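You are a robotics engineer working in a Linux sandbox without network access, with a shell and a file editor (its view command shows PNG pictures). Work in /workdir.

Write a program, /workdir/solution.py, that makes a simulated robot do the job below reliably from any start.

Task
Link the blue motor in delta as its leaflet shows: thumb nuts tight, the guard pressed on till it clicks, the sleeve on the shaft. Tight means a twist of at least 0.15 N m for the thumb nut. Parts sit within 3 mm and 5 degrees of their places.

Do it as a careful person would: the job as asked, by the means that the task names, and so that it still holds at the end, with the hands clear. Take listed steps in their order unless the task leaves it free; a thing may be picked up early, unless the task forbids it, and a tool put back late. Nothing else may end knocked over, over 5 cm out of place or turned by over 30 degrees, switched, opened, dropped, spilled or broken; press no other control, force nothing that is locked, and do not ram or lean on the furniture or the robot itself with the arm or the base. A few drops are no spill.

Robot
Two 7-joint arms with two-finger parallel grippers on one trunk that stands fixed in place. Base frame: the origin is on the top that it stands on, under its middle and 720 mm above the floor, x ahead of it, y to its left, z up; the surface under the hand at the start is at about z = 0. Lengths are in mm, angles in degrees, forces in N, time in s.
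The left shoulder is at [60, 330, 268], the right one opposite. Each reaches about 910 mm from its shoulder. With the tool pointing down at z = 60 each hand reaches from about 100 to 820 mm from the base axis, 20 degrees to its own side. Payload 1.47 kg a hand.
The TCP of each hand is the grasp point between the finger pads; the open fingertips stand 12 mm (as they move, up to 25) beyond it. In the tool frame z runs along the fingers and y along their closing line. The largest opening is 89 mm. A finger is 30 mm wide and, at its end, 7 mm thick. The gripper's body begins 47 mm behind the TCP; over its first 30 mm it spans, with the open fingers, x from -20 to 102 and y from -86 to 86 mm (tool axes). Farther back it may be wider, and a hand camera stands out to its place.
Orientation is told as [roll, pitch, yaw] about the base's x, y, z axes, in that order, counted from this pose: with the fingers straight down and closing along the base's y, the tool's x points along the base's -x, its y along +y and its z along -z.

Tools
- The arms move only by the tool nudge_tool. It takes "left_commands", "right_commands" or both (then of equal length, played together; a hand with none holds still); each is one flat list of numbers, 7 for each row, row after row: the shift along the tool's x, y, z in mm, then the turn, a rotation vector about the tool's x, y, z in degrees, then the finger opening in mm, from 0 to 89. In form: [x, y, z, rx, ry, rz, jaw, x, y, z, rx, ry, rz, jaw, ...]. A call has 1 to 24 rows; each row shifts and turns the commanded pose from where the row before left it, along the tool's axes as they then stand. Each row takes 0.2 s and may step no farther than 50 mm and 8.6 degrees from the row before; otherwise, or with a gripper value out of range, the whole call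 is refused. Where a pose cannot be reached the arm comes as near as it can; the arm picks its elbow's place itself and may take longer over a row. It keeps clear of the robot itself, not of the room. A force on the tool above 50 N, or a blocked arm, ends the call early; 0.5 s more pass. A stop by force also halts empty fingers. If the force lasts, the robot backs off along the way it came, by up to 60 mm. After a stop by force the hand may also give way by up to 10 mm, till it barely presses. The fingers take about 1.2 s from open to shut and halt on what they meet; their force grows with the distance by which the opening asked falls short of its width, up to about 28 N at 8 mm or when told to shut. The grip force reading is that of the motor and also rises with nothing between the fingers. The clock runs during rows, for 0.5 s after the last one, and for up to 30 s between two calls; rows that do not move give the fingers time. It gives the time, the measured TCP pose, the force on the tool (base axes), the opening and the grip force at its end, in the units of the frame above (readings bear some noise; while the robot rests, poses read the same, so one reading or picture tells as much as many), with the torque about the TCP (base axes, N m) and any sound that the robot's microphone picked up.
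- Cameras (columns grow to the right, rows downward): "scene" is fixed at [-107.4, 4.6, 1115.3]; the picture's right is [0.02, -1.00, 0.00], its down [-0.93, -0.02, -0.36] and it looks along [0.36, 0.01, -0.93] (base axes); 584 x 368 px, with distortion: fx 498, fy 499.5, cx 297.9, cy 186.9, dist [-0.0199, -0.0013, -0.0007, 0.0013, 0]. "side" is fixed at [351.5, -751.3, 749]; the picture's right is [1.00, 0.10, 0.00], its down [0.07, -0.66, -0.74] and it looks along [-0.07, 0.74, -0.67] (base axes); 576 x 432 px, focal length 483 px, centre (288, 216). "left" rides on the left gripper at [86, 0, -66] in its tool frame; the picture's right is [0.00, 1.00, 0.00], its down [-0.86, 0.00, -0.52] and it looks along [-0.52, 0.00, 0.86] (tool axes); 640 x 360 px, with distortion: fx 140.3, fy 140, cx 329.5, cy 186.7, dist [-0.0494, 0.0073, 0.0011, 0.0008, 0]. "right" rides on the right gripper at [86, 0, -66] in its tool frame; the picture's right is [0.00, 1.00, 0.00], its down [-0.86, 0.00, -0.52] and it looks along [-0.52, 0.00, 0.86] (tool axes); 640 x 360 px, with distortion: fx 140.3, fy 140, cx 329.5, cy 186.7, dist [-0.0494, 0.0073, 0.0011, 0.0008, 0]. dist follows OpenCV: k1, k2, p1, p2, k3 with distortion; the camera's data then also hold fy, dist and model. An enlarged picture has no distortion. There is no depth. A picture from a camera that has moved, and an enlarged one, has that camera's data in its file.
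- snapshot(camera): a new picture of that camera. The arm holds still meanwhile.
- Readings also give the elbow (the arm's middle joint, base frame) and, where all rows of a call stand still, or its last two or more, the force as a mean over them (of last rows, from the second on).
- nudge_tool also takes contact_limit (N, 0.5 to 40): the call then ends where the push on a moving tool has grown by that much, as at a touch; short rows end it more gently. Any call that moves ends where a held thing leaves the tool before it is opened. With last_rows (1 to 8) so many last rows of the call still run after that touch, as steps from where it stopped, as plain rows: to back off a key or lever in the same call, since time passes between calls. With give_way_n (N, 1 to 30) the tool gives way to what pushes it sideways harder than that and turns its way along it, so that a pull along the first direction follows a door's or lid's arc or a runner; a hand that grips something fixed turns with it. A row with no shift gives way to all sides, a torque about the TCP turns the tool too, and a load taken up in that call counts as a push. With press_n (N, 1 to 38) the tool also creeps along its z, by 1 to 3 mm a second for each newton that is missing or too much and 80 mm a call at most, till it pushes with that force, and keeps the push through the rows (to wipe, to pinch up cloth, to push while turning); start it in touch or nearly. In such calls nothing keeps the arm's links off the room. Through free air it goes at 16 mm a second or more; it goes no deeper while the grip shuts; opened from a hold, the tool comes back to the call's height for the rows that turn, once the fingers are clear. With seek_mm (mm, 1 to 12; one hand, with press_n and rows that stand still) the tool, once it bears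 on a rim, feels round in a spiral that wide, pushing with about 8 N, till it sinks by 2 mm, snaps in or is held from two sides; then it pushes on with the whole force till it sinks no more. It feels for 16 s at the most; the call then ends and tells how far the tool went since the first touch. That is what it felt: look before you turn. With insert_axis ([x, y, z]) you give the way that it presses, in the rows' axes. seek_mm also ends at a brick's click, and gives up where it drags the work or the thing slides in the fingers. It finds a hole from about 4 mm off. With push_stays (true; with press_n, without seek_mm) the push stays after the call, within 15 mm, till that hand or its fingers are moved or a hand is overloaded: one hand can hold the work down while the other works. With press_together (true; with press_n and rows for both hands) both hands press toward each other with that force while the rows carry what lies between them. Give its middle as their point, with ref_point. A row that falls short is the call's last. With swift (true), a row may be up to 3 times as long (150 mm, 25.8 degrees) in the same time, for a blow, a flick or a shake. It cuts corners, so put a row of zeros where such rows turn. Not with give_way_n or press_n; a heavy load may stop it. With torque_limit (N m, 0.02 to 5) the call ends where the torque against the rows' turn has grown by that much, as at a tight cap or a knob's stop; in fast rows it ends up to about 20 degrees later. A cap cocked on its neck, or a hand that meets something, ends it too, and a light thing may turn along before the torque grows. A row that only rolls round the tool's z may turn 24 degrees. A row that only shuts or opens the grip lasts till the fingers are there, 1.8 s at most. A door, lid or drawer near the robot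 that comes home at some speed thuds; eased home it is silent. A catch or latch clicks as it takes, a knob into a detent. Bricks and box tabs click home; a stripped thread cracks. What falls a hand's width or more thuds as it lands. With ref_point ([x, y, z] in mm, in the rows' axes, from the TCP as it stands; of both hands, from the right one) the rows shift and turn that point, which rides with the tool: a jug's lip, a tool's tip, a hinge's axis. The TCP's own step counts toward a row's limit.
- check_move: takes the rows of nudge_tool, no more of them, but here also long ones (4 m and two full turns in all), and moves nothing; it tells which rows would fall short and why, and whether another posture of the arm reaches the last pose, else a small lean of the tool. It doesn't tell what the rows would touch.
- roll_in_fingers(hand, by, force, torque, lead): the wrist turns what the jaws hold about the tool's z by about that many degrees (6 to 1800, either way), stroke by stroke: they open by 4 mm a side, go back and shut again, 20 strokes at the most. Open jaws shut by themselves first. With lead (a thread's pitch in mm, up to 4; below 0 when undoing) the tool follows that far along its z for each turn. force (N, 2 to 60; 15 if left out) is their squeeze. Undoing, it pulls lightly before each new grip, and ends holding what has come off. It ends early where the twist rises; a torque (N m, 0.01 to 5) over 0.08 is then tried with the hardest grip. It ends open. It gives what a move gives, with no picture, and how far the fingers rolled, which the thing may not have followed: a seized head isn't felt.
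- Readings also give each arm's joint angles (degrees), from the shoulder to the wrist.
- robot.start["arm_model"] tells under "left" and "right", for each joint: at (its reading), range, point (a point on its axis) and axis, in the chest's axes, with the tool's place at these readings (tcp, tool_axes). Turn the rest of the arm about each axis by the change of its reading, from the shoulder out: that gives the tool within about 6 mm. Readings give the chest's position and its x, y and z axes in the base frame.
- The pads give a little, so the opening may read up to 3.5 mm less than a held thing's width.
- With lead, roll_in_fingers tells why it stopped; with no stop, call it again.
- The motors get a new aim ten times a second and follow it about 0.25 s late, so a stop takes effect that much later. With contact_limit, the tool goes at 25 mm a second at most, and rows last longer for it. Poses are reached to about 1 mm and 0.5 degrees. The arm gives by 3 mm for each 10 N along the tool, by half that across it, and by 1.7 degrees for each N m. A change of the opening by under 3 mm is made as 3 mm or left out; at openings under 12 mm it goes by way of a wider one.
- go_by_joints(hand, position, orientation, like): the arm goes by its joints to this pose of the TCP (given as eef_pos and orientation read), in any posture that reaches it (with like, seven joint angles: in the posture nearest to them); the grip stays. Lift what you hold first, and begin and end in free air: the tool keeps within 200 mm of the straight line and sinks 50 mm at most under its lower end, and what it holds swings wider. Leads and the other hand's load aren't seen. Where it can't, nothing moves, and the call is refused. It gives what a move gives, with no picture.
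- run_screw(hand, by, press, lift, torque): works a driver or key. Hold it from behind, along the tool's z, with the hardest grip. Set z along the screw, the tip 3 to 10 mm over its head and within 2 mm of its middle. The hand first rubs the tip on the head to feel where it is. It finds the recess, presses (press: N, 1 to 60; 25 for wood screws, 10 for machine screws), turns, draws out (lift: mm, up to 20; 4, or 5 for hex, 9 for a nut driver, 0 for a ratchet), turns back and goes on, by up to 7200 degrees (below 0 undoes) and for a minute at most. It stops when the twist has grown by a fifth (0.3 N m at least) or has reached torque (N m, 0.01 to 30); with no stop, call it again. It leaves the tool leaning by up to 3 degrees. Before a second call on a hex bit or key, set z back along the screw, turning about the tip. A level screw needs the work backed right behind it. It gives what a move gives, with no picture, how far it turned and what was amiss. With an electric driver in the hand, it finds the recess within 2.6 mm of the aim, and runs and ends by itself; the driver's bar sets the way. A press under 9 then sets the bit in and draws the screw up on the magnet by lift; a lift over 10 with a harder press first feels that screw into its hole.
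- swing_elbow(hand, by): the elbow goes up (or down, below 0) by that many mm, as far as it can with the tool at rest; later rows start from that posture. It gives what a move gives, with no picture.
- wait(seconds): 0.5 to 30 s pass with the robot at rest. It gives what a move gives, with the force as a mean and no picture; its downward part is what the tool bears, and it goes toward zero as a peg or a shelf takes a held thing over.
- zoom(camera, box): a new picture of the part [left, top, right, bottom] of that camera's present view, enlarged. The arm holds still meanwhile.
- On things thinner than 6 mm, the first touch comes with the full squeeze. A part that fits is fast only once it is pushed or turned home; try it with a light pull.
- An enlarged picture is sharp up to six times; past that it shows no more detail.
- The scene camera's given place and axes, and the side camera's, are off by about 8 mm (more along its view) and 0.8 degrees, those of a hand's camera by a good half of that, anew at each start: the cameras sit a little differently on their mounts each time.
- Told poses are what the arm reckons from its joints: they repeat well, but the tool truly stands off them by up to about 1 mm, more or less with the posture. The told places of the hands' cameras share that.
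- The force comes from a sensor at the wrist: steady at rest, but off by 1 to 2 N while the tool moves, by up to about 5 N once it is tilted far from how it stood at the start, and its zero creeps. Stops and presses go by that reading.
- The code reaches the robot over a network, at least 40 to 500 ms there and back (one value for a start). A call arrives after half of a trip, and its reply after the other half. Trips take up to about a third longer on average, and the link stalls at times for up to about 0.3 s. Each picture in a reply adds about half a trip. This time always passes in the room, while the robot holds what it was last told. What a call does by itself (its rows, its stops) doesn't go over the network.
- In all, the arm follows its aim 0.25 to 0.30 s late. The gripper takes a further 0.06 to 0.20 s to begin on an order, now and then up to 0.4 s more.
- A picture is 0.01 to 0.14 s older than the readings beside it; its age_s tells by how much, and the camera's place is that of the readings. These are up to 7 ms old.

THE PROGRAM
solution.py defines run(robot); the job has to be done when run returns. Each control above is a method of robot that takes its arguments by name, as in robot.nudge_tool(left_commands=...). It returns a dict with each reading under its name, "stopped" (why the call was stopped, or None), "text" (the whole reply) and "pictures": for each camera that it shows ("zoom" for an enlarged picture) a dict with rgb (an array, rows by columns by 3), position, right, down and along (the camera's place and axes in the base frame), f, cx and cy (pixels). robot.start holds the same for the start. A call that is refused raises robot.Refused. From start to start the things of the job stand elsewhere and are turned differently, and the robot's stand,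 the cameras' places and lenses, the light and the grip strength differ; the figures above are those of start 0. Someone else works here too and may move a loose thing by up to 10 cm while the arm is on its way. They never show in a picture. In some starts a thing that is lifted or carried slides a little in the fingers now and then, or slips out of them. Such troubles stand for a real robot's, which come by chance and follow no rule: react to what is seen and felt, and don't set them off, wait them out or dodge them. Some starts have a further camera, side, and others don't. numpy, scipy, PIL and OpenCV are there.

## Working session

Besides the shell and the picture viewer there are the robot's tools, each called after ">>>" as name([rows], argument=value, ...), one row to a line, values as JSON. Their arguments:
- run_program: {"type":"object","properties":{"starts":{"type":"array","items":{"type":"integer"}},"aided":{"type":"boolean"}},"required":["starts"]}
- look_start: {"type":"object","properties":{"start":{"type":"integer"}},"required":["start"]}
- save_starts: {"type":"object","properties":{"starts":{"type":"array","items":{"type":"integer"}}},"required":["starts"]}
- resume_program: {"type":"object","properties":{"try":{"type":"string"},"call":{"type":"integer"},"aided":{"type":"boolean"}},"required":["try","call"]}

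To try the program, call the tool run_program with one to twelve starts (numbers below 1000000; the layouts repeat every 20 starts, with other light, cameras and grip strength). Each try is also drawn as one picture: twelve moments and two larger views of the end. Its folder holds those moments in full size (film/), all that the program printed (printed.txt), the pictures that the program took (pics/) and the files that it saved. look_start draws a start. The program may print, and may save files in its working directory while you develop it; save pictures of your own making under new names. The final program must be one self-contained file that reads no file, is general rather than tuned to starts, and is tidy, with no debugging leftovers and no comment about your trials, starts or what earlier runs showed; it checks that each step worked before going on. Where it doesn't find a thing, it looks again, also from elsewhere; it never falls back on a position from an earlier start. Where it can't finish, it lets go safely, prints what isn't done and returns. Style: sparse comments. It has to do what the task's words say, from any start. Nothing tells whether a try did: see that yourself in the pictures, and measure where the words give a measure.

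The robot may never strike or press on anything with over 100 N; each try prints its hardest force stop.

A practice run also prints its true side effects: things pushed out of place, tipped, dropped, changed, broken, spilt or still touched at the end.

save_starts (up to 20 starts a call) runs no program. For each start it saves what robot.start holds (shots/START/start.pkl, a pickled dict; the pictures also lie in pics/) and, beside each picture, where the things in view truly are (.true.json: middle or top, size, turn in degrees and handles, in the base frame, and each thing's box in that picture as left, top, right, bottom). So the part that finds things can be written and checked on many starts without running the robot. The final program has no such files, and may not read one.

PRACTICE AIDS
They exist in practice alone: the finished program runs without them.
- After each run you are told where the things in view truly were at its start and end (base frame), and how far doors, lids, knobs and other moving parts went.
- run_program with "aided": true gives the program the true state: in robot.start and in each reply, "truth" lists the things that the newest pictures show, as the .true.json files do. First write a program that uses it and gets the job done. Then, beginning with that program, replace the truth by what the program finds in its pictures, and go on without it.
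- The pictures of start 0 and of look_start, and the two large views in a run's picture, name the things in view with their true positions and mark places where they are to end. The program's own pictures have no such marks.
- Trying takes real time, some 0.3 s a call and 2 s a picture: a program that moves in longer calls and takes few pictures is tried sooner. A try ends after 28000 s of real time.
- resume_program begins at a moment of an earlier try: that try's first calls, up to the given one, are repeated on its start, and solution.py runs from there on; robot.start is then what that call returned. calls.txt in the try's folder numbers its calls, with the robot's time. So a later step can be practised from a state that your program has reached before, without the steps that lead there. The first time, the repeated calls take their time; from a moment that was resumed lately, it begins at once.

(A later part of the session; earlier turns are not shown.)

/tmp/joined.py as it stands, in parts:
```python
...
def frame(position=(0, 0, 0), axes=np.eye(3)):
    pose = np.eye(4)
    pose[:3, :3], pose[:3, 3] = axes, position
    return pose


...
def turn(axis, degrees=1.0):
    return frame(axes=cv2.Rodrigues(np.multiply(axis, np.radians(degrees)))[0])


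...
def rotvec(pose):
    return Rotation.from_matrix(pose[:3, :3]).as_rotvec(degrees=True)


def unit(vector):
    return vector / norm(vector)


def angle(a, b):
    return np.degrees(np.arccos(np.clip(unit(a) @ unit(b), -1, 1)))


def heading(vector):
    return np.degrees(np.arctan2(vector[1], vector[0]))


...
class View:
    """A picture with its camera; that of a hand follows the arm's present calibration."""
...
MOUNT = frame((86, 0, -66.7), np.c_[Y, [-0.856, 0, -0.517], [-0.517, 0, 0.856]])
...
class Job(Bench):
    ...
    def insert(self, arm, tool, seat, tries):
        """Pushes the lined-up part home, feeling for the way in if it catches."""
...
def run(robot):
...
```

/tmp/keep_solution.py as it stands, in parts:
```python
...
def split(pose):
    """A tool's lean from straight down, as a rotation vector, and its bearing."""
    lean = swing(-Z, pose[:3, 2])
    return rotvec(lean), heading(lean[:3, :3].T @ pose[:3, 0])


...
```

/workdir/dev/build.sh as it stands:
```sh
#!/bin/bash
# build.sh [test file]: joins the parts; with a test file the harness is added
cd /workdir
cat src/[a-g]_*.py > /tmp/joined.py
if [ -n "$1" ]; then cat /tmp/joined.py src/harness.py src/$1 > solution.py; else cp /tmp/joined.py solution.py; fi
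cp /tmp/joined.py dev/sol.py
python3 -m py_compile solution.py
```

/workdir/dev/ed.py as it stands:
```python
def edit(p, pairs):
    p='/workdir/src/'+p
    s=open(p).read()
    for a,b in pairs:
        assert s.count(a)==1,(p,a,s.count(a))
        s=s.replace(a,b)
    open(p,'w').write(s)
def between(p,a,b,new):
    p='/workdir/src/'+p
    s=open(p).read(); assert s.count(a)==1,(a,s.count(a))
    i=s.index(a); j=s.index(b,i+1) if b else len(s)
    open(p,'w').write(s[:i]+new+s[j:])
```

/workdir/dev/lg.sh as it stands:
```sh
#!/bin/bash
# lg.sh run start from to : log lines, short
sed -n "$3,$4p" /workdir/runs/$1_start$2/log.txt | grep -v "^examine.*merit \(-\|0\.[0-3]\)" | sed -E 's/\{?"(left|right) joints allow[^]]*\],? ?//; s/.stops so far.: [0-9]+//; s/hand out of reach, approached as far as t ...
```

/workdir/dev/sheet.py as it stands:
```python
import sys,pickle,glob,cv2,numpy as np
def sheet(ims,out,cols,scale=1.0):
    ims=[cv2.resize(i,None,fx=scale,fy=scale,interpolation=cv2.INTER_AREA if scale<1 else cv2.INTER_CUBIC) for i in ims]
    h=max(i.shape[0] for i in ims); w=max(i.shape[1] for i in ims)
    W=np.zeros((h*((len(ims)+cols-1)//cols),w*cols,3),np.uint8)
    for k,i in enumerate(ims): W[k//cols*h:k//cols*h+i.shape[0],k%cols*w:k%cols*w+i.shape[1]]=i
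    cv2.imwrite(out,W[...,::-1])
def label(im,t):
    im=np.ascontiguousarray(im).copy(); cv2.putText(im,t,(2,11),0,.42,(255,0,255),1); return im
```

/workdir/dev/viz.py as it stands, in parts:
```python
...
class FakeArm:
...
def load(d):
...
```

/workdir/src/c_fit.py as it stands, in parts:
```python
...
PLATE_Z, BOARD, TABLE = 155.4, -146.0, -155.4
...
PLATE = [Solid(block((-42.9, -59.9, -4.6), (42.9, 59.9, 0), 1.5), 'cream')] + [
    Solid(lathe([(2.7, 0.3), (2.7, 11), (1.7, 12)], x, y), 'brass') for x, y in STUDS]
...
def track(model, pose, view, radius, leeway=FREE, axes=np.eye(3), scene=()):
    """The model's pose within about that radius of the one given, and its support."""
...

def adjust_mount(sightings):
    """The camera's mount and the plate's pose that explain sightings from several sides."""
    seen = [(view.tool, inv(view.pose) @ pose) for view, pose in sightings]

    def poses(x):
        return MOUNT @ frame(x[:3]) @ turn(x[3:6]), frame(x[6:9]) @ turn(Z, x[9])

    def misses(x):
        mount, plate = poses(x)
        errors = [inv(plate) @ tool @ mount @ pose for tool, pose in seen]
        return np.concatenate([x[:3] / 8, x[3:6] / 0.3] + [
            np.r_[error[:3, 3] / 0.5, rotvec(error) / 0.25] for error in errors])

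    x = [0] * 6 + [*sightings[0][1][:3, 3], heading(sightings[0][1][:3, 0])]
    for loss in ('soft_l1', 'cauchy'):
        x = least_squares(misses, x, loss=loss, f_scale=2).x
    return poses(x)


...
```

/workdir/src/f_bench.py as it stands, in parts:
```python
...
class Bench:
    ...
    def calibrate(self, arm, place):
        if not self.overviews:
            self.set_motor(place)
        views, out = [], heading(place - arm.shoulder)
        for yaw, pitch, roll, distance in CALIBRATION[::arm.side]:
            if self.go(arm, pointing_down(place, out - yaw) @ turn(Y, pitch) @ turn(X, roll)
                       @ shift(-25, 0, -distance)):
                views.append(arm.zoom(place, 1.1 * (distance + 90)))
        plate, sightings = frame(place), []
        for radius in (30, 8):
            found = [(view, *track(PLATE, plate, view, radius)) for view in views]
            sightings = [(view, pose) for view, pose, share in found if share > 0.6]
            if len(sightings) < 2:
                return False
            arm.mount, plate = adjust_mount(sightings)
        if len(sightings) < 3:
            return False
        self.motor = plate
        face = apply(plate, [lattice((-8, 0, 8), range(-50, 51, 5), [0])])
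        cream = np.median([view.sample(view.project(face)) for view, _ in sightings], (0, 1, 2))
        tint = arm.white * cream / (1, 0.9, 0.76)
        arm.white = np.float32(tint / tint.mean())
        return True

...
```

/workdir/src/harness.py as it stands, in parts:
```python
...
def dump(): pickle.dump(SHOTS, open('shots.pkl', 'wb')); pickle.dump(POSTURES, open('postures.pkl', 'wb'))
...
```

```bash
cd /workdir && grep -n "^calibrate\|^find_leaflet\|^sight_motor" runs/029_start208/log.txt | cut -c1-170 | head -30; dev/lg.sh 029 208 236 310 210
```

```text
23:calibrate -> True left [253.1   9.7 155.8] z[0. 0. 1.] x0.4 mount [1.45 0.61 4.68] white [1.03 1.01 0.96]
28:find_leaflet -> [419.8  16.8   0.4] z[0. 0. 1.] x1.9 True
86:calibrate -> True right [256.   11.6 151.2] z[0. 0. 1.] x0.2 mount [ 6.03 -0.66  6.35] white [1.   1.   0.99]
91:find_leaflet -> [421.1  15.9  -4.2] z[0. 0. 1.] x2.1 True
146:sight_motor -> #163 True [252.    9.9 155. ] z[-0. -0.  1.] x0.1 0.85
150:sight_motor -> #167 True [252.4   9.7 156.4] z[-0. -0.  1.] x0.0 0.83
186:sight_motor -> #199 True [253.    9.7 156. ] z[-0.  0.  1.] x0.3 0.91
223:sight_motor -> #234 True [252.5   9.  155.5] z[-0. -0.  1.] x0.8 0.74
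264:sight_motor -> #274 WARN [252.5   9.  155.5] z[-0. -0.  1.] x0.8 0.38
282:sight_motor -> #293 True [253.5   6.7 145.2] z[-0. -0.  1.] x0.3 0.57
304:sight_motor -> #315 True [252.8  10.  153.9] z[-0. -0.  1.] x0.4 0.65
334:sight_motor -> #346 True [252.7   6.6 144.6] z[-0. -0.  1.] x0.8 0.68
338:sight_motor -> #350 True [251.4   7.3 142.9] z[-0. -0.  1.] x0.9 0.78
342:sight_motor -> #354 True [251.2   7.1 142.4] z[-0. -0.  1.] x0.9 0.77
355:sight_motor -> #365 True [251.5   7.  143. ] z[-0. -0.  1.] x0.7 0.8
376:sight_motor -> #390 True [253.1   6.2 142.1] z[-0. -0.  1.] x0.3 0.82
400:sight_motor -> #413 WARN [253.1   6.2 142.1] z[-0. -0.  1.] x0.3 0.5
404:sight_motor -> #420 True [252.6   9.5 154.4] z[-0. -0.  1.] x0.4 0.63
494:sight_motor -> #513 WARN [252.6   9.5 154.4] z[-0. -0.  1.] x0.4 0.4
512:sight_motor -> #532 True [253.6   6.7 144.5] z[-0. -0.  1.] x0.3 0.65
532:sight_motor -> #553 True [252.6   9.8 153.8] z[-0. -0.  1.] x0.3 0.65
562:sight_motor -> #584 WARN [252.6   9.8 153.8] z[-0. -0.  1.] x0.3 0.46
580:sight_motor -> #603 True [253.6   6.6 144.3] z[-0. -0.  1.] x0.3 0.71
600:sight_motor -> #624 True [252.8   9.9 153.8] z[-0. -0.  1.] x0.3 0.66
669:sight_motor -> #681 True [250.9   7.7 143.3] z[-0. -0.  1.] x0.3 0.74
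673:sight_motor -> #685 True [250.    8.2 142.4] z[-0. -0.  1.] x0.3 0.82
692:sight_motor -> #705 True [243.5  28.5 142. ] z[-0. -0.  1.] x-6.7 0.81
711:sight_motor -> #720 True [243.9  28.5 141.8] z[-0. -0.  1.] x-7.2 0.82
attempt ======== thumb nut 1 t=323.3 real=543 cpu=65
  #246 t=329.7 l n=1 [251.7 50.1 235.7] [0.4 -16.5 -178.8] F [0.0 0.2 -0.3] Tz 0.01 o 44.9 q 45 -17 2 132 14 76 44 ez 563   
  #247 t=332.2 l n=0 [369.1 371.4 264.9] [6.6 -5.3 -170.1] F [-0.5 0.4 -0.1] Tz 0.01 o 44.9 q -13 -28 0 136 7 77 -4 ez 552 {'like': '-13 -28 1 136 7 77 -4'}  
  #248 t=334.8 l n=0 [149.4 599.7 290.5] [0.1 -0.1 -160.0] F [0.1 0.0 -0.5] Tz 0.0 o 44.9 q -73 -39 1 140 1 79 -52 ez 529 {'like': '-72 -39 0 140 0 78 -52'}  
  #250 t=336.4 l n=1 [151.0 600.6 289.3] [0.2 -0.1 -160.0] F [0.3 0.1 -0.3] Tz 0.0 o 44.9 q -73 -38 1 140 1 78 -52 ez 530   
  #253 t=339.4 r n=1 [150.1 -599.8 290.2] [0.0 0.0 160.0] F [0.1 0.3 -0.3] Tz 0.0 o 29.5 q -73 -39 1 140 0 78 -52 ez 529   
  #254 t=341.7 r n=0 [334.6 -418.5 234.4] [-0.1 0.0 163.4] F [0.0 0.2 -0.5] Tz 0.0 o 29.5 q -18 -37 0 148 0 69 -2 ez 533 {'like': '-19 -37 0 148 0 69 -2'}  
  #255 t=343.8 r n=0 [289.8 -165.3 180.0] [0.3 0.1 166.8] F [-0.1 0.2 0.0] Tz 0.0 o 29.5 q 34 -35 2 156 1 59 48 ez 538 {'like': '35 -35 0 156 0 59 49'}  
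  #257 t=345.6 r n=2 [290.3 -165.4 99.9] [-0.1 0.0 166.7] F [0.1 0.1 -0.2] Tz 0.0 o 29.5 q 33 -25 2 164 2 41 48 ez 556   
approach -> True
examine -> #258 nut [ 290.2 -166.1    9. ] tilt 0 x64 merit 0.80
recheck -> True
  #260 t=349.7 r n=1 [290.6 -166.5 96.1] [-0.3 0.0 158.5] F [-0.1 0.4 -0.3] Tz 0.0 o 29.5 q 32 -24 4 165 3 40 55 ez 556   
approach -> True
pick right nut hold 0 [ 290.2 -166.1   36.5] z[-0. -0. -1.] x-21.5
  #261 t=352.6 r n=5 [289.5 -166.2 50.4] [-0.1 -0.1 158.6] F [0.1 0.3 -0.2] Tz 0.0 o 29.5 q 31 -14 5 167 3 28 55 ez 565 {cl6}  
  #262 t=354.6 r n=5 [290.0 -165.8 36.1] [-0.1 -0.1 158.6] F [-0.2 0.2 0.0] Tz 0.01 o 29.5 q 31 -10 5 167 3 24 55 ez 566 {cl6}  
  #263 t=356.3 r n=1 [290.0 -165.9 36.2] [-0.2 -0.1 158.6] F [-0.1 0.2 0.1] Tz 0.01 o 19.9 q 31 -11 5 167 3 24 55 ez 566   
  #264 t=358.1 r n=4 [289.9 -166.4 96.9] [-0.1 -0.1 158.6] F [0.2 0.3 -0.6] Tz 0.01 o 19.9 q 31 -24 5 164 3 40 54 ez 556   
sight_held [ 0.3  0.  38.6] z[-0. -0. -1.] x-180.0
sight_held -> #265 True [ 0.3  0.  38.6] z[-0. -0. -1.] x-180.0 0.29
pick -> True
  #268 t=361.4 r n=2 [290.0 -166.0 179.5] [0.1 0.0 158.6] F [0.2 0.2 -0.6] Tz 0.0 o 19.9 q 32 -35 3 156 2 59 55 ez 537   
  #269 t=363.0 r n=0 [271.9 -29.6 245.1] [0.1 0.0 -179.2] F [-0.4 0.6 -0.7] Tz 0.0 o 19.9 q 52 -20 2 134 1 66 53 ez 561 {'like': '54 -20 0 134 0 66 54'}  
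  #271 t=364.8 r n=1 [273.4 -31.8 222.0] [0.0 -0.2 -179.3] F [0.0 0.3 -0.3] Tz 0.01 o 19.9 q 52 -19 2 137 1 62 53 ez 562   
  #272 t=366.1 r n=1 [272.6 -30.6 213.0] [0.0 -0.2 -179.3] F [-0.1 0.2 -0.3] Tz 0.0 o 19.9 q 52 -19 2 138 1 60 53 ez 562 {cl8}  
sight_held [ 0.3  0.  38.6] z[-0. -0. -1.] x-180.0
sight_held -> #273 True [ 0.3  0.  38.6] z[-0. -0. -1.] x-180.0 0.34
sight_motor -> #274 WARN [252.5   9.  155.5] z[-0. -0.  1.] x0.8 0.38
  #276 t=369.7 r n=1 [272.6 -30.7 212.9] [0.0 -0.2 -179.3] F [0.0 0.2 -0.4] Tz 0.0 o 19.9 q 52 -19 2 138 1 60 53 ez 562   
line_up -> [272.7 -30.7 202. ] z[-0. -0. -1.] x0.8
  #277 t=371.9 r n=6 [272.8 -30.7 200.1] [0.0 -0.3 -178.8] F [-0.2 0.2 -0.1] Tz 0.0 o 19.9 q 52 -18 3 140 1 58 52 ez 563 {cl5}  
insert -> True off [ 0.05  0.04 -1.85] load [-0.2  0.   0.3]
  #278 t=373.7 r n=4 [272.9 -30.8 199.1] [0.0 -0.2 89.7] F [-0.1 0.4 -0.3] Tz 0.0 o 19.9 q 40 -18 14 140 5 58 140 ez 562 {'torque_limit': 0.15}  
  #279 t=375.3 r n=1 [273.0 -31.0 199.1] [0.0 -0.2 89.6] F [-0.1 0.2 -0.1] Tz 0.01 o 26.8 q 40 -18 14 140 5 58 140 ez 562  {'heard': 'thud'} 
  #280 t=376.5 r n=1 [273.1 -30.7 196.7] [0.0 -0.2 89.7] F [-0.2 0.0 -0.2] Tz 0.0 o 26.8 q 40 -18 14 140 5 57 140 ez 562   
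  #281 t=379.9 r n=12 [273.0 -30.8 197.1] [0.1 0.0 14.1] F [0.0 0.0 0.5] Tz 0.0 o 26.4 q 78 -19 -22 140 -8 58 -133 ez 561   
  #282 t=381.1 r n=1 [273.4 -31.1 197.4] [0.1 0.0 13.8] F [-0.2 0.1 -0.3] Tz 0.0 o 26.8 q 77 -19 -22 140 -8 58 -133 ez 561   
  #283 t=383.0 r n=1 [273.4 -31.1 197.4] [0.1 0.0 13.8] F [-0.2 0.1 -0.1] Tz 0.0 o 0.0 q 77 -19 -22 140 -8 58 -133 ez 561   
  #284 t=384.8 r n=1 [273.4 -31.0 197.3] [0.1 0.0 13.8] F [0.0 0.3 -0.1] Tz 0.0 o 26.8 q 77 -19 -22 140 -8 58 -133 ez 561   
tighten -> WARN
  #285 t=386.2 r n=2 [273.4 -31.4 222.2] [0.2 0.0 13.8] F [0.0 0.4 -0.2] Tz 0.0 o 26.8 q 77 -21 -21 137 -8 62 -132 ez 559   
  #286 t=388.0 r n=1 [273.0 -31.3 247.1] [0.2 0.0 13.8] F [0.0 0.2 -0.2] Tz 0.0 o 44.9 q 79 -22 -22 134 -9 67 -132 ez 558   
  #289 t=390.1 r n=1 [273.0 -31.3 247.0] [0.2 0.0 13.8] F [0.0 0.2 -0.1] Tz 0.0 o 44.9 q 79 -22 -22 134 -9 67 -132 ez 558   
  #290 t=393.8 r n=0 [237.7 -17.6 250.7] [0.1 0.0 -119.5] F [0.0 0.4 -0.2] Tz 0.0 o 44.9 q 58 -22 2 135 1 67 -1 ez 559 {'like': '60 -22 0 135 0 67 -0'}  
  #292 t=395.5 r n=1 [237.6 -16.7 250.8] [0.1 0.0 -119.4] F [0.1 0.2 -0.3] Tz -0.01 o 44.9 q 58 -22 2 135 1 67 -1 ez 559   
sight_motor -> #293 True [253.5   6.7 145.2] z[-0. -0.  1.] x0.3 0.57
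examine -> #295 nut [248.6  11.1 155.5] tilt 90 x172 merit 0.40
finish_part -> WARN
  #303 t=411.9 r n=1 [237.6 -16.8 250.9] [0.1 0.0 -119.4] F [0.0 0.4 -0.3] Tz 0.0 o 44.9 q 58 -22 2 135 1 67 -1 ez 559   
  #304 t=414.6 r n=0 [380.9 -361.8 273.3] [-0.1 -0.1 -159.9] F [0.2 0.4 -0.3] Tz 0.0 o 44.9 q -6 -30 0 138 0 73 -26 ez 547 {'like': '-7 -30 1 138 0 73 -26'}  
  #305 t=417.0 r n=0 [149.7 -600.1 290.0] [-0.1 -0.1 160.0] F [-0.1 0.5 -0.3] Tz 0.01 o 44.9 q -73 -39 1 140 1 79 -52 ez 530 {'like': '-72 -39 0 140 0 78 -52'}  
  #307 t=418.6 r n=1 [150.1 -600.0 290.0] [0.0 -0.2 160.2] F [0.0 0.4 -0.2] Tz 0.0 o 44.9 q -73 -39 1 140 0 79 -52 ez 530   
  #310 t=420.7 l n=1 [150.9 600.6 289.4] [0.1 -0.1 -160.0] F [0.3 -0.1 -0.1] Tz 0.0 o 44.9 q -73 -38 1 140 1 78 -52 ez 530   
  #311 t=423.3 l n=0 [375.6 363.9 266.8] [0.3 -0.2 160.4] F [0.1 0.1 0.0] Tz -0.01 o 44.9 q -6 -31 0 139 0 72 -26 ez 546 {'like': '-7 -31 1 139 0 72 -26'}  
  #312 t=425.8 l n=0 [237.5 32.1 240.2] [0.0 -0.1 120.7] F [0.2 -0.1 -0.2] Tz 0.0 o 44.9 q 59 -24 0 139 0 66 -0 ez 557 {'like': '59 -24 0 139 0 66 -0'}  
  #314 t=427.5 l n=1 [239.1 32.6 240.3] [0.2 0.0 120.9] F [0.1 -0.1 -0.2] Tz 0.0 o 44.9 q 59 -24 0 138 0 66 -0 ez 557   
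sight_motor -> #315 True [252.8  10.  153.9] z[-0. -0.  1.] x0.4 0.65
tighten_left_nut -> #316 False 0.22
attempt -> False
attempt ======== thumb nut 1 t=427.5 real=653 cpu=82
  #319 t=435.8 l n=1 [239.1 32.6 240.4] [0.2 0.0 120.8] F [0.2 -0.2 -0.2] Tz -0.01 o 44.9 q 59 -24 0 138 0 66 -0 ez 557   
  #320 t=438.4 l n=0 [374.9 365.2 267.6] [0.2 0.0 160.3] F [0.0 -0.3 -0.3] Tz 0.0 o 44.9 q -6 -32 -0 139 0 72 -26 ez 545 {'like': '-7 -32 0 139 0 72 -26'}  
  #321 t=441.0 l n=0 [150.0 600.0 289.6] [0.2 0.0 -160.0] F [0.2 0.2 0.0] Tz 0.0 o 44.9 q -73 -39 1 140 1 78 -52 ez 530 {'like': '-72 -39 0 140 0 78 -52'}  
```

```bash
cd /workdir/dev && sed -n 55,86p ../runs/029_start208/log.txt | cut -c1-150; python3 - <<'EOF'
from show2 import *
S=pickle.load(open('/workdir/runs/029_start208/shots.pkl','rb'))
ns=[]
for s in S:
    if s['tag']=='calibrate':
        print(s['n'],s['arm'],[(f[1][:3,3].round(1).tolist(),round(heading(f[1][:3,0]),1),round(angle(f[1][:3,2],Z),1),round(f[2],2)) for f in s['fits']]); ns.append(s['n'])
import subprocess
subprocess.run(['python3','show2.py']+[f'029s208:{n}' for n in ns[-5:]]+['029s208:274'])
EOF
```

```text
examine -> #66 nut [353.2 243.7  21.1] tilt 67 x1 merit 0.15
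examine -> #67 sleeve [377.6 226.1  20.7] tilt 90 x-111 merit 0.08
examine -> #67 nut [353.3 231.1  21.1] tilt 66 x1 merit 0.15
examine -> #68 nut [208.5 367.6  20.1] tilt 83 x91 merit 0.17
examine -> #68 guard [212.4 374.5  37.8] tilt 0 x6 merit 0.07
examine -> #69 sleeve [377.8 186.8  20.7] tilt 90 x-58 merit 0.08
examine -> #69 nut [353.5 196.1  21.1] tilt 67 x1 merit 0.15
examine -> #70 nut [284.9 300.   20.1] tilt 90 x-91 merit 0.24
examine -> #70 guard [273.9 297.4  37.8] tilt 0 x-1 merit 0.11
look_from -> link[254, 359, 15] guard[311, 234, 38] link[197, 284, 21] link[218, 228, 15]
  #73 t=89.6 l n=1 [251.2, 243.7, 285.0] [-0.2, 0.0, -90.0] F [0.0, -0.1, -0.1] Tz 0.01 o 88.8 q 26 -56 -1 149 -1 86 115 ez 477   
  #74 t=92.5 l n=0 [285.2, 428.9, 289.9] [0.1, -0.3, -124.9] F [-0.4, 0.0, -0.2] Tz 0.0 o 88.8 q -23 -47 -1 145 -0 82 32 ez 506 {'like': '-23 -47 -0 1
  #75 t=95.4 l n=0 [149.6, 600.2, 290.3] [0.2, 0.0, -160.1] F [0.1, -0.1, -0.2] Tz 0.0 o 88.8 q -73 -39 1 140 1 79 -52 ez 530 {'like': '-72 -39 0 140 
  #77 t=97.0 l n=1 [149.9, 600.1, 290.4] [0.2, 0.0, -160.1] F [0.1, -0.3, -0.1] Tz 0.0 o 88.8 q -73 -39 1 140 1 79 -52 ez 530   
  #78 check right hand would fall short: row 1 (row 1: the arm would meet the robot's body; short by 70.0 mm and 19.0 degrees; another posture of the 
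  #80 t=99.0 r n=1 [150.0, -600.0, 290.0] [-0.2, 0.0, 160.0] F [0.0, 0.0, -0.3] Tz 0.0 o 88.8 q -73 -39 1 140 1 79 -52 ez 530   
  #81 t=101.5 r n=0 [401.4, -373.3, 264.4] [0.0, 0.1, -104.8] F [-0.2, -0.2, -0.3] Tz 0.01 o 88.8 q -7 -26 -0 136 -0 70 -82 ez 555 {'like': '-8 -26 1 
  #82 t=104.1 r n=0 [277.3, 5.5, 225.5] [-0.1, 0.1, -9.6] F [-0.1, -0.2, -0.4] Tz 0.0 o 88.8 q 56 -13 1 131 0 62 -114 ez 565 {'like': '57 -13 0 131 0 
  #84 t=105.7 r n=1 [277.8, 5.1, 225.7] [-0.1, 0.1, -9.7] F [-0.1, -0.3, -0.2] Tz 0.01 o 88.8 q 56 -13 1 131 0 62 -114 ez 565   
  #88 t=108.5 r n=1 [277.7, 5.2, 225.7] [-0.1, 0.1, -9.7] F [-0.3, -0.2, -0.3] Tz 0.01 o 88.8 q 56 -13 1 131 0 62 -114 ez 565   
  #89 t=110.6 r n=0 [288.9, -3.3, 235.6] [-20.0, 0.0, -69.5] F [-0.3, -0.2, -0.2] Tz 0.01 o 88.8 q 49 0 0 114 10 84 -64 ez 561 {'like': '49 0 0 114 10
  #91 t=112.2 r n=1 [289.7, -4.3, 235.7] [-20.0, 0.0, -69.5] F [-0.1, -0.3, -0.6] Tz 0.0 o 88.8 q 49 0 0 114 10 84 -64 ez 561   
  #95 t=114.9 r n=1 [289.6, -4.2, 235.7] [-20.0, 0.0, -69.5] F [-0.2, -0.1, -0.7] Tz 0.01 o 88.8 q 49 0 0 114 10 84 -64 ez 561   
  #96 t=117.3 r n=0 [255.8, 15.0, 244.1] [0.2, -19.8, -119.9] F [0.0, -0.6, -0.5] Tz -0.01 o 88.8 q 54 2 6 110 -0 88 0 ez 559 {'like': '60 2 0 110 -0 
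  #98 t=119.1 r n=1 [256.0, 13.8, 244.3] [-0.4, -20.0, -119.1] F [0.2, -0.7, -0.4] Tz -0.01 o 88.8 q 54 2 6 110 0 88 -0 ez 559   
  #102 t=121.8 r n=1 [256.0, 13.9, 244.2] [-0.4, -20.0, -119.1] F [0.2, -0.6, -0.4] Tz -0.01 o 88.8 q 54 2 6 110 0 88 -0 ez 559   
  #103 t=124.5 r n=0 [193.3, -1.0, 227.2] [0.0, 25.2, -169.8] F [-0.2, -0.4, 0.0] Tz 0.03 o 88.8 q 72 -30 8 149 -25 54 82 ez 548 {'like': '74 -30 6 14
  #105 t=126.2 r n=1 [193.6, -1.8, 226.1] [0.0, 24.6, -169.3] F [0.0, -0.4, 0.0] Tz 0.04 o 88.8 q 72 -30 7 150 -24 53 81 ez 548   
  #109 t=128.9 r n=1 [193.7, -1.9, 226.1] [0.0, 24.6, -169.3] F [-0.1, -0.4, 0.2] Tz 0.03 o 88.8 q 72 -30 7 150 -24 53 81 ez 548   
  #110 t=130.7 r n=0 [237.1, 29.1, 275.9] [-0.1, 0.1, 130.3] F [-0.1, 0.1, -0.3] Tz 0.01 o 88.8 q 60 -15 3 124 1 70 113 ez 565 {'like': '63 -15 0 125 
  #112 t=132.3 r n=1 [237.0, 28.8, 275.5] [0.2, -0.1, 130.5] F [-0.2, -0.2, -0.1] Tz 0.0 o 88.8 q 60 -15 3 124 1 70 112 ez 565   
calibrate -> True right [256.   11.6 151.2] z[0. 0. 1.] x0.2 mount [ 6.03 -0.66  6.35] white [1.   1.   0.99]
16 left [([253.4, 9.4, 160.0], np.float64(0.5), np.float64(0.5), np.float64(0.98)), ([253.0, 9.6, 155.7], np.float64(0.4), np.float64(0.2), np.float64(0.98))]
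23 left [([254.5, 11.8, 159.9], np.float64(0.5), np.float64(0.2), np.float64(0.98)), ([253.5, 9.7, 156.2], np.float64(0.4), np.float64(0.3), np.float64(0.98))]
30 left [([253.8, 9.1, 160.0], np.float64(0.7), np.float64(0.7), np.float64(0.94)), ([253.0, 9.8, 155.8], np.float64(0.6), np.float64(0.4), np.float64(0.94))]
37 left [([252.2, 8.6, 159.9], np.float64(0.2), np.float64(0.6), np.float64(0.98)), ([253.0, 9.6, 155.8], np.float64(0.3), np.float64(0.3), np.float64(0.98))]
44 left [([252.6, 9.4, 160.1], np.float64(0.5), np.float64(0.1), np.float64(0.98)), ([253.3, 9.7, 155.8], np.float64(0.4), np.float64(0.2), np.float64(0.98))]
85 right [([256.2, 11.9, 150.4], np.float64(0.4), np.float64(8.1), np.float64(0.61)), ([257.6, 9.4, 141.2], np.float64(-0.5), np.float64(0.5), np.float64(0.98))]
92 right [([260.4, 8.0, 155.2], np.float64(0.0), np.float64(2.1), np.float64(0.66)), ([254.4, 10.5, 151.2], np.float64(-0.3), np.float64(3.0), np.float64(0.7))]
99 right [([257.6, 8.3, 160.1], np.float64(0.1), np.float64(2.0), np.float64(0.69)), ([254.0, 10.8, 150.2], np.float64(-0.2), np.float64(0.6), np.float64(0.72))]
106 right [([248.7, 6.8, 146.0], np.float64(0.3), np.float64(0.2), np.float64(0.98)), ([254.9, 10.4, 141.1], np.float64(-0.6), np.float64(0.1), np.float64(0.98))]
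113 right [([246.1, 15.1, 160.0], np.float64(0.1), np.float64(5.3), np.float64(0.68)), ([250.3, 13.7, 156.4], np.float64(-0.7), np.float64(2.2), np.float64(0.66))]
```

View /workdir/pics/show.png

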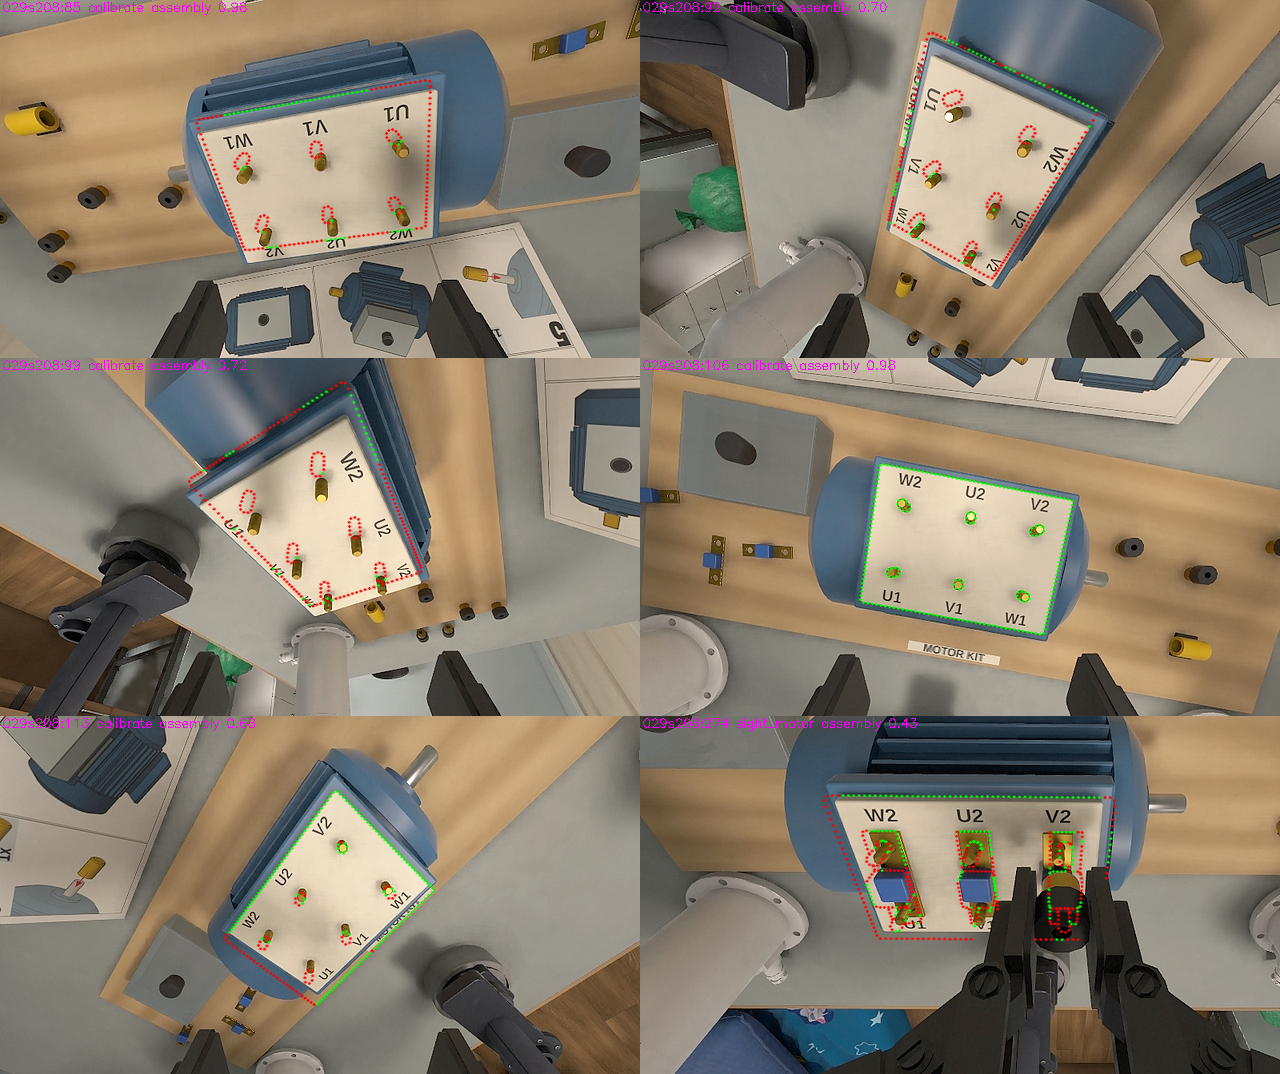

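```bash
cd /workdir/dev && cat > calx.py <<'EOF'
from viz import *
out={}
for d in sorted(glob.glob('/workdir/runs/02[0-9]_start*')):
    try: S=pickle.load(open(d+'/shots.pkl','rb'))
    except Exception: continue
    for arm in('left','right'):
        C=[s for s in S if s.get('tag')=='calibrate' and s['arm']==arm]
        later=[s for s in S if s['arm']==arm and s.get('tag')!='calibrate']
        if len(C)>=3 and later and 'jpg' in C[0]['pic']:
            out[d[-12:].split('/')[-1],arm]=(C,later[0]['mount'],later[0]['motor'])
            print(d.split('/')[-1],arm[0],' '.join('/'.join(f'{f[2]:.2f}'[1:] for f in s['fits']) for s in C),(later[0]['mount']-MOUNT)[:3,3].round(1),later[0]['motor'][2,3].round(1))
pickle.dump(out,open('calx.pkl','wb'))
EOF
python3 calx.py > calx.txt; wc -l calx.txt; awk '{bad=0; for(i=3;i<=7;i++){n=split($i,a,"/"); for(j=1;j<=n;j++) if(a[j]+0<0.9 && a[j]+0>0) bad=1}; if(bad) print}' calx.txt; python3 - <<'EOF'
import pickle,numpy as np,sys
sys.path.insert(0,'/workdir/dev'); from sol import *
o=pickle.load(open('/workdir/dev/calx.pkl','rb'))
D=np.array([[*(inv(MOUNT)@m)[:3,3],*rotvec(inv(MOUNT)@m),p[2,3]] for C,m,p in o.values()]); print(D.mean(0).round(2),D.std(0).round(2),D.min(0).round(1),D.max(0).round(1),sep='\n')
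EOF
```

```text
130 calx.txt
020_start10 l .98/.98 .98/.98 .92/.92 .98/.98 .64/.98 [ 9.4 -2.7 -5.8] 156.3
020_start13 r .98/.98 .96/.96 .89/.89 .98/.98 .98/.98 [-3.3  0.8  1.6] 156.6
020_start15 l .98/.98 .98/.98 .72/.89 .56/.97 .98/.98 [ 6.8  0.6 -8.6] 155.8
020_start17 r .97/.97 .95/.95 .90/.88 .97/.97 .97/.97 [ 2.  -4.5 -3.3] 155.6
020_start18 l .98/.98 .98/.98 .93/.93 .98/.98 .68/.98 [ 5.1 -0.8 -9.3] 155.7
020_start19 r .97/.97 .96/.96 .53/.91 .98/.98 .96/.96 [ 2.2 -4.  -9.6] 156.7
020_start4 r .98/.98 .95/.95 .84/.93 .98/.98 .98/.98 [ 4.8  1.2 -3.7] 155.9
020_start6 r .98/.98 .58/.97 .96/.96 .98/.98 .98/.98 [-0.6  2.7 -9.1] 156.4
020_start7 l .98/.98 .98/.98 .90/.90 .98/.98 .53/.98 [-3.5 -0.1 11. ] 155.4
020_start7 r .98/.98 .76/.97 .78/.93 .98/.98 .64/.98 [ 4.1  1.8 -8.5] 156.4
021_start13 r .98/.98 .97/.97 .89/.89 .98/.98 .97/.97 [-2.9  0.9  2.4] 156.0
021_start7 l .98/.98 .98/.98 .90/.87 .71/.98 .53/.98 [-3.3 -0.1 11.4] 155.2
021_start7 r .99/.99 .75/.98 .70/.95 .98/.98 .64/.98 [ 4.1  2.  -8.5] 156.2
023_start2 l .97/.97 .98/.98 .48/.98 .51/.98 .97/.97 [-1.8 -1.4  2.1] 155.7
023_start2 r .98/.98 .98/.98 .94/.86 .98/.98 .97/.97 [-2.1 -1.2  2. ] 155.0
023_start7 l .98/.98 .98/.98 .96/.96 .65/.98 .53/.98 [-3.2  0.2 11.8] 155.0
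023_start7 r .98/.98 .74/.97 .74/.94 .98/.98 .64/.98 [ 4.   2.  -8.3] 156.2
024_start11 r .96/.96 .92/.91 .53/.90 .98/.98 .95/.95 [ 4.4  5.1 -7.5] 156.4
024_start2 l .97/.97 .98/.98 .46/.98 .50/.98 .97/.97 [-2.1 -1.4  2.4] 155.4
024_start2 r .98/.98 .97/.97 .87/.87 .98/.98 .97/.97 [-2. -1.  2.] 155.0
024_start7 l .98/.98 .98/.98 .95/.95 .63/.98 .53/.98 [-3.4  0.2 11.3] 155.3
024_start7 r .98/.98 .74/.97 .71/.94 .98/.98 .64/.98 [ 4.1  2.  -8.5] 156.3
025_start100 l .98/.98 .98/.98 .87/.94 .98/.98 .98/.98 [ 4.6 -3.2 -3. ] 156.3
025_start101 r .98/.98 .96/.96 .84/.84 .98/.98 .98/.98 [-2.7  3.6 10.5] 154.7
025_start102 r .98/.98 .77/.97 .70/.86 .98/.98 .98/.98 [ 5.4 -0.1 -9.4] 155.6
025_start111 l .98/.98 .98/.98 .62/.94 .98/.98 .98/.98 [ 1.7 -2.2 -0.3] 154.7
025_start115 r .97/.97 .97/.97 .82/.82 .98/.98 .98/.98 [ 0.7 -2.  -6.3] 154.5
025_start118 l .98/.98 .51/.98 .49/.98 .47/.98 .98/.98 [-9.5  2.7  7. ] 156.1
027_start18 l .98/.98 .98/.98 .93/.94 .98/.98 .71/.98 [ 5.  -0.8 -8.8] 155.2
028_start104 l .98/.98 .98/.98 .94/.94 .98/.98 .63/.98 [-0.3 -5.  -8.6] 155.2
028_start106 l .98/.98 .98/.98 .44/.96 .53/.98 .98/.98 [-2.4  1.6  5.6] 155.2
028_start107 l .97/.97 .98/.98 .91/.91 .96/.96 .45/.97 [-7.  -4.9  4.8] 155.9
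028_start112 r .98/.98 .77/.97 .92/.97 .98/.98 .72/.98 [  0.7   2.7 -11.2] 155.7
028_start114 r .63/.98 .73/.97 .92/.92 .98/.98 .98/.98 [ 7.1  1.  -7.9] 154.5
028_start117 l .61/.98 .98/.98 .63/.95 .63/.98 .98/.98 [ 5.4  1.9 -8.4] 154.7
028_start130 r .97/.97 .97/.97 .85/.95 .98/.98 .98/.98 [ 2.2 -0.9 -4.6] 156.4
029_start202 r .98/.98 .98/.98 .88/.88 .98/.98 .98/.98 [ 0.1 -2.9 -4.3] 155.8
029_start203 l .98/.98 .98/.98 .96/.96 .98/.98 .63/.98 [-1.7 -0.9 -1.4] 155.7
029_start207 l .98/.98 .98/.98 .72/.92 .96/.96 .97/.97 [-3.3  0.8  3.4] 155.7
029_start208 r .61/.98 .66/.70 .69/.72 .98/.98 .68/.66 [ 6.  -0.7  6.4] 151.2
029_start210 l .98/.98 .98/.98 .93/.93 .98/.98 .49/.98 [ 1.  -0.1  0.2] 156.2
029_start210 r .97/.97 .94/.94 .88/.88 .98/.98 .95/.95 [-3.8 -1.5 12. ] 156.1
029_start215 r .97/.97 .96/.96 .89/.85 .97/.97 .98/.98 [-4.7 -2.1  7.8] 155.4
029_start216 r .98/.98 .72/.97 .94/.93 .98/.98 .98/.98 [ 3.8 -0.9 -4.5] 156.5
029_start218 l .98/.98 .98/.98 .94/.94 .98/.98 .59/.96 [ 7.6 -9.3 -5. ] 156.1
[ 3.0000e-01 -6.7000e-01  2.9000e-01 -1.5000e-01  3.0000e-02  1.6000e-01
  1.5565e+02]
[2.66 2.55 5.8  0.27 0.22 0.25 0.72]
[ -9.3  -8.4 -10.9  -0.9  -1.   -0.6 151.2]
[  7.6   5.2  12.2   0.5   0.7   0.9 157.4]
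```

```bash
cd /workdir/dev && python3 - <<'EOF'
from ed import *
edit('c_fit.py',[
("""def adjust_mount(sightings):""",
"""def sight_plate(plate, view, radius):
    \"\"\"The plate's pose and support in a view whose camera may sit nearer or farther than told.\"\"\"
    found, ray = [], unit((plate - view.pose)[:3, 3])
    for depth in (0, -9, 9, -18, 18):
        found.append(track(PLATE, frame(depth * ray) @ plate, view, radius))
        if found[-1][1] > 0.85:
            break
    return max(found, key=lambda pair: pair[1])


def adjust_mount(sightings):"""),
])
between('f_bench.py',"        plate, sightings = frame(place), []\n","        self.motor = plate\n",
"""        plate, sightings = frame(place), []
        for radius in (30, 10, 6):
            found = [(view, *sight_plate(plate, view, radius)) for view in views]
            sightings = [(view, pose) for view, pose, share in found if share > 0.8]
            if not sightings:
                return False
            arm.mount, plate = adjust_mount(sightings)
        if len(sightings) < 3 or abs(plate[2, 3] - PLATE_Z) > 3:
            return False
""")
edit('c_fit.py',[("np.concatenate([x[:3] / 8, x[3:6] / 0.3] + [","np.concatenate([x[:3] / 8, x[3:6] / 0.3, [(x[8] - PLATE_Z) / 1.5]] + [")])
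EOF
./build.sh t_full.py; cat > caly.py <<'EOF'
from viz import *
import time
o=pickle.load(open('calx.pkl','rb')); rng=np.random.default_rng(int(sys.argv[1])); keys=list(o)
keys=[('029_start208','right')]*3+[keys[i] for i in rng.choice(len(keys),int(sys.argv[2]))]
for key in keys:
    C,m,p=o[key]; a=FakeArm(key[1]); views=[]
    for s in C:
        s['pic']['rgb']=cv2.imdecode(s['pic']['jpg'],1)[...,::-1].copy(); a.opening=s['jaw']; views.append(View(s['pic'],a,s['tool']))
    err=rng.normal(0,(5,5,11)); a.mount=MOUNT if key[0]=='029_start208' else m@frame(err)@turn(rng.normal(0,.4,3))
    plate=frame((*(p[:2,3]+rng.normal(0,8,2)),PLATE_Z)); log=[]; t0=time.time()
    for radius in (30,10,6):
        found=[(v,*sight_plate(plate,v,radius)) for v in views]; log.append(' '.join(f'{f[2]:.2f}'[2:] for f in found))
        S=[(v,q) for v,q,s in found if s>.8]
        if not S: break
        a.mount,plate=adjust_mount(S)
    e=(inv(m)@a.mount)[:3,3]
    if norm(e)>1 or len(S)<5 or sum(int(x)<80 for x in log[0].split())>1: print(key,err.round(),' | '.join(log),'mount',e.round(1),'plate',plate[:3,3].round(1),(plate-p)[:3,3].round(1),'%.0fs'%(time.time()-t0),flush=True)
print('done')
EOF
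(timeout 570 python3 caly.py 1 60 > c1.txt &); timeout 570 python3 caly.py 2 60 > c2.txt; sleep 10; cat c1.txt c2.txt
```

```text
('029_start208', 'right') [ -1.  11. -12.] 98 97 67 98 98 | 98 97 94 98 98 | 98 97 94 98 98 mount [ -1.8   4.  -13.6] plate [253.   10.  155.9] [-2.9 -1.6  4.7] 3s
('029_start208', 'right') [ 3.  3. -6.] 98 97 94 98 98 | 98 97 94 98 98 | 98 97 94 98 98 mount [ -1.8   4.  -13.6] plate [253.   10.  155.8] [-2.9 -1.6  4.7] 2s
('029_start208', 'right') [ 1. -6. -8.] 98 97 94 98 98 | 98 97 94 98 98 | 98 97 94 98 98 mount [ -1.8   4.  -13.6] plate [253.   10.  155.9] [-2.9 -1.6  4.7] 2s
('028_start130', 'left') [ -4.   3. -19.] 98 98 95 98 97 | 98 98 95 98 97 | 98 98 95 98 97 mount [-0.   0.2 -1.1] plate [252.8  10.  155.1] [0.  0.1 1. ] 2s
('025_start105', 'left') [  1.   1. -10.] 96 97 89 97 96 | 96 97 89 97 96 | 96 97 89 97 96 mount [-0.1 -0.1 -1.1] plate [252.8 -39.8 155.9] [0.  0.2 0.9] 2s
('028_start117', 'left') [ 0. -2. -9.] 98 98 92 98 98 | 98 98 92 98 98 | 98 98 92 98 98 mount [-0.   0.  -1.1] plate [253.1 -90.3 155.6] [0.1 0.2 0.9] 2s
done
('029_start208', 'right') [ 4.  1. 12.] 98 97 94 98 98 | 98 97 94 98 98 | 98 97 94 98 98 mount [ -1.8   4.  -13.6] plate [253.   10.  155.9] [-2.9 -1.6  4.7] 3s
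('029_start208', 'right') [ 1. -1. 10.] 98 97 94 98 98 | 98 97 94 98 98 | 98 97 94 98 98 mount [ -1.8   4.  -13.6] plate [253.   10.  155.8] [-2.9 -1.6  4.7] 2s
('029_start208', 'right') [ 1.  9. -8.] 98 97 94 98 98 | 98 97 94 98 98 | 98 97 94 98 98 mount [ -1.8   4.  -13.6] plate [253.   10.  155.8] [-2.9 -1.6  4.7] 2s
('028_start117', 'left') [-4.  3. -5.] 98 98 92 98 98 | 98 98 92 98 98 | 98 98 92 98 98 mount [-0.   0.  -1.1] plate [253.1 -90.3 155.6] [0.1 0.2 0.9] 1s
('029_start214', 'left') [ -2.  -7. -17.] 96 98 97 96 | 96 98 97 97 | 96 98 97 97 mount [-0.1  0.1 -0.2] plate [ 352.8 -189.8  155. ] [0.  0.  0.2] 2s
('025_start115', 'right') [ 3. -5. -2.] 97 97 89 98 98 | 97 97 89 98 98 | 97 97 95 98 98 mount [-0.1  0.4 -1.1] plate [352.4  10.1 155.5] [-0.2 -0.1  1. ] 1s
('029_start208', 'right') [ 1. -5.  4.] 98 97 94 98 98 | 98 97 94 98 98 | 98 97 94 98 98 mount [ -1.8   4.  -13.6] plate [253.   10.  155.9] [-2.9 -1.6  4.7] 2s
('025_start103', 'left') [  1.  -2. -10.] 98 98 97 98 97 | 98 98 96 98 98 | 98 98 96 98 98 mount [-0.1  0.5 -1. ] plate [352.9   9.8 155.8] [-0.1  0.1  0.8] 1s
done
```

```bash
cd /workdir/runs && for k in 202 206 209 210 214 215 218; do echo == $k; grep -n "WARN\|held thing left\|REFUSED" 029_start$k/log.txt | cut -c1-150; done; grep -c "" 029_start213/log.txt; grep -n "=====" 029_start213/log.txt | cut -c1-80
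```

```text
== 202
588:pick -> WARN
596:look_again WARN nut [ 374.11 -288.29   21.09]
616:recheck -> WARN gone
== 206
462:pick -> WARN
656:look_again WARN nut [ 208.07 -203.87   21.71]
711:recheck -> WARN gone
821:REFUSED go_by_joints it found no way there; nothing moved
825:REFUSED go_by_joints it found no way there; nothing moved
== 209
560:pick -> WARN
658:look_again WARN nut [ 147.66 -199.44   21.81]
696:recheck -> WARN gone
1037:REFUSED go_by_joints it found no way there; nothing moved
1039:REFUSED go_by_joints it found no way there; nothing moved
1041:REFUSED go_by_joints it found no way there; nothing moved
== 210
727:  #709 t=1019.9 r n=0 [436.4, -341.5, 90.7] [0.3, 0.6, 90.9] F [-0.7, -0.1, 0.7] Tz 0.03 o 0.0 q -9 -4 8 147 -0 37 88 ez 564 {'like': '-2 -4 0 147
729:look_for_dropped WARN
786:REFUSED go_by_joints it found no way there; nothing moved
790:REFUSED go_by_joints it found no way there; nothing moved
979:REFUSED go_by_joints it found no way there; nothing moved
== 214
695:insert -> WARN off [ 0.15 -0.33 10.51] load [0. 0. 0.]
783:pick -> WARN
== 215
204:pick -> WARN
219:pick -> WARN
243:REFUSED go_by_joints it found no way there; nothing moved
660:  #645 t=888.4 r n=0 [419.7, -329.7, 101.3] [-0.1, -0.4, -127.9] F [-0.7, -0.4, -0.6] Tz 0.01 o 0.0 q -0 -8 0 149 -0 39 -52 ez 566 {'like': '-1 -1
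662:look_for_dropped WARN
686:look_again WARN nut [182.52 -56.25  11.53]
708:recheck -> WARN gone
828:REFUSED go_by_joints it found no way there; nothing moved
875:REFUSED go_by_joints it found no way there; nothing moved
== 218
238:pick -> WARN
594:look_again WARN nut [461.   -69.87  21.65]
604:recheck -> WARN gone
713:REFUSED go_by_joints it found no way there; nothing moved
759:REFUSED go_by_joints it found no way there; nothing moved
1193
148:attempt ======== link 1 t=195.0 real=343 cpu=47
193:attempt ======== link 1 t=272.9 real=458 cpu=66
227:attempt ======== link 2 t=305.1 real=498 cpu=68
415:attempt ======== link 3 t=521.1 real=758 cpu=123
451:attempt ======== thumb nut 1 t=564.1 real=819 cpu=127
537:attempt ======== thumb nut 2 t=704.8 real=1020 cpu=131
631:attempt ======== thumb nut 3 t=860.0 real=1254 cpu=140
737:attempt ======== thumb nut 4 t=1035.9 real=1518 cpu=146
822:attempt ======== thumb nut 5 t=1174.7 real=1748 cpu=157
917:attempt ======== thumb nut 6 t=1339.8 real=2010 cpu=173
956:attempt ======== thumb nut 6 t=1426.2 real=2168 cpu=230
1058:attempt ======== guard t=1602.4 real=2430 cpu=239
1101:attempt ======== shaft sleeve t=1661.2 real=2493 cpu=241
1134:attempt ======== shaft sleeve t=1714.8 real=2563 cpu=255
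```

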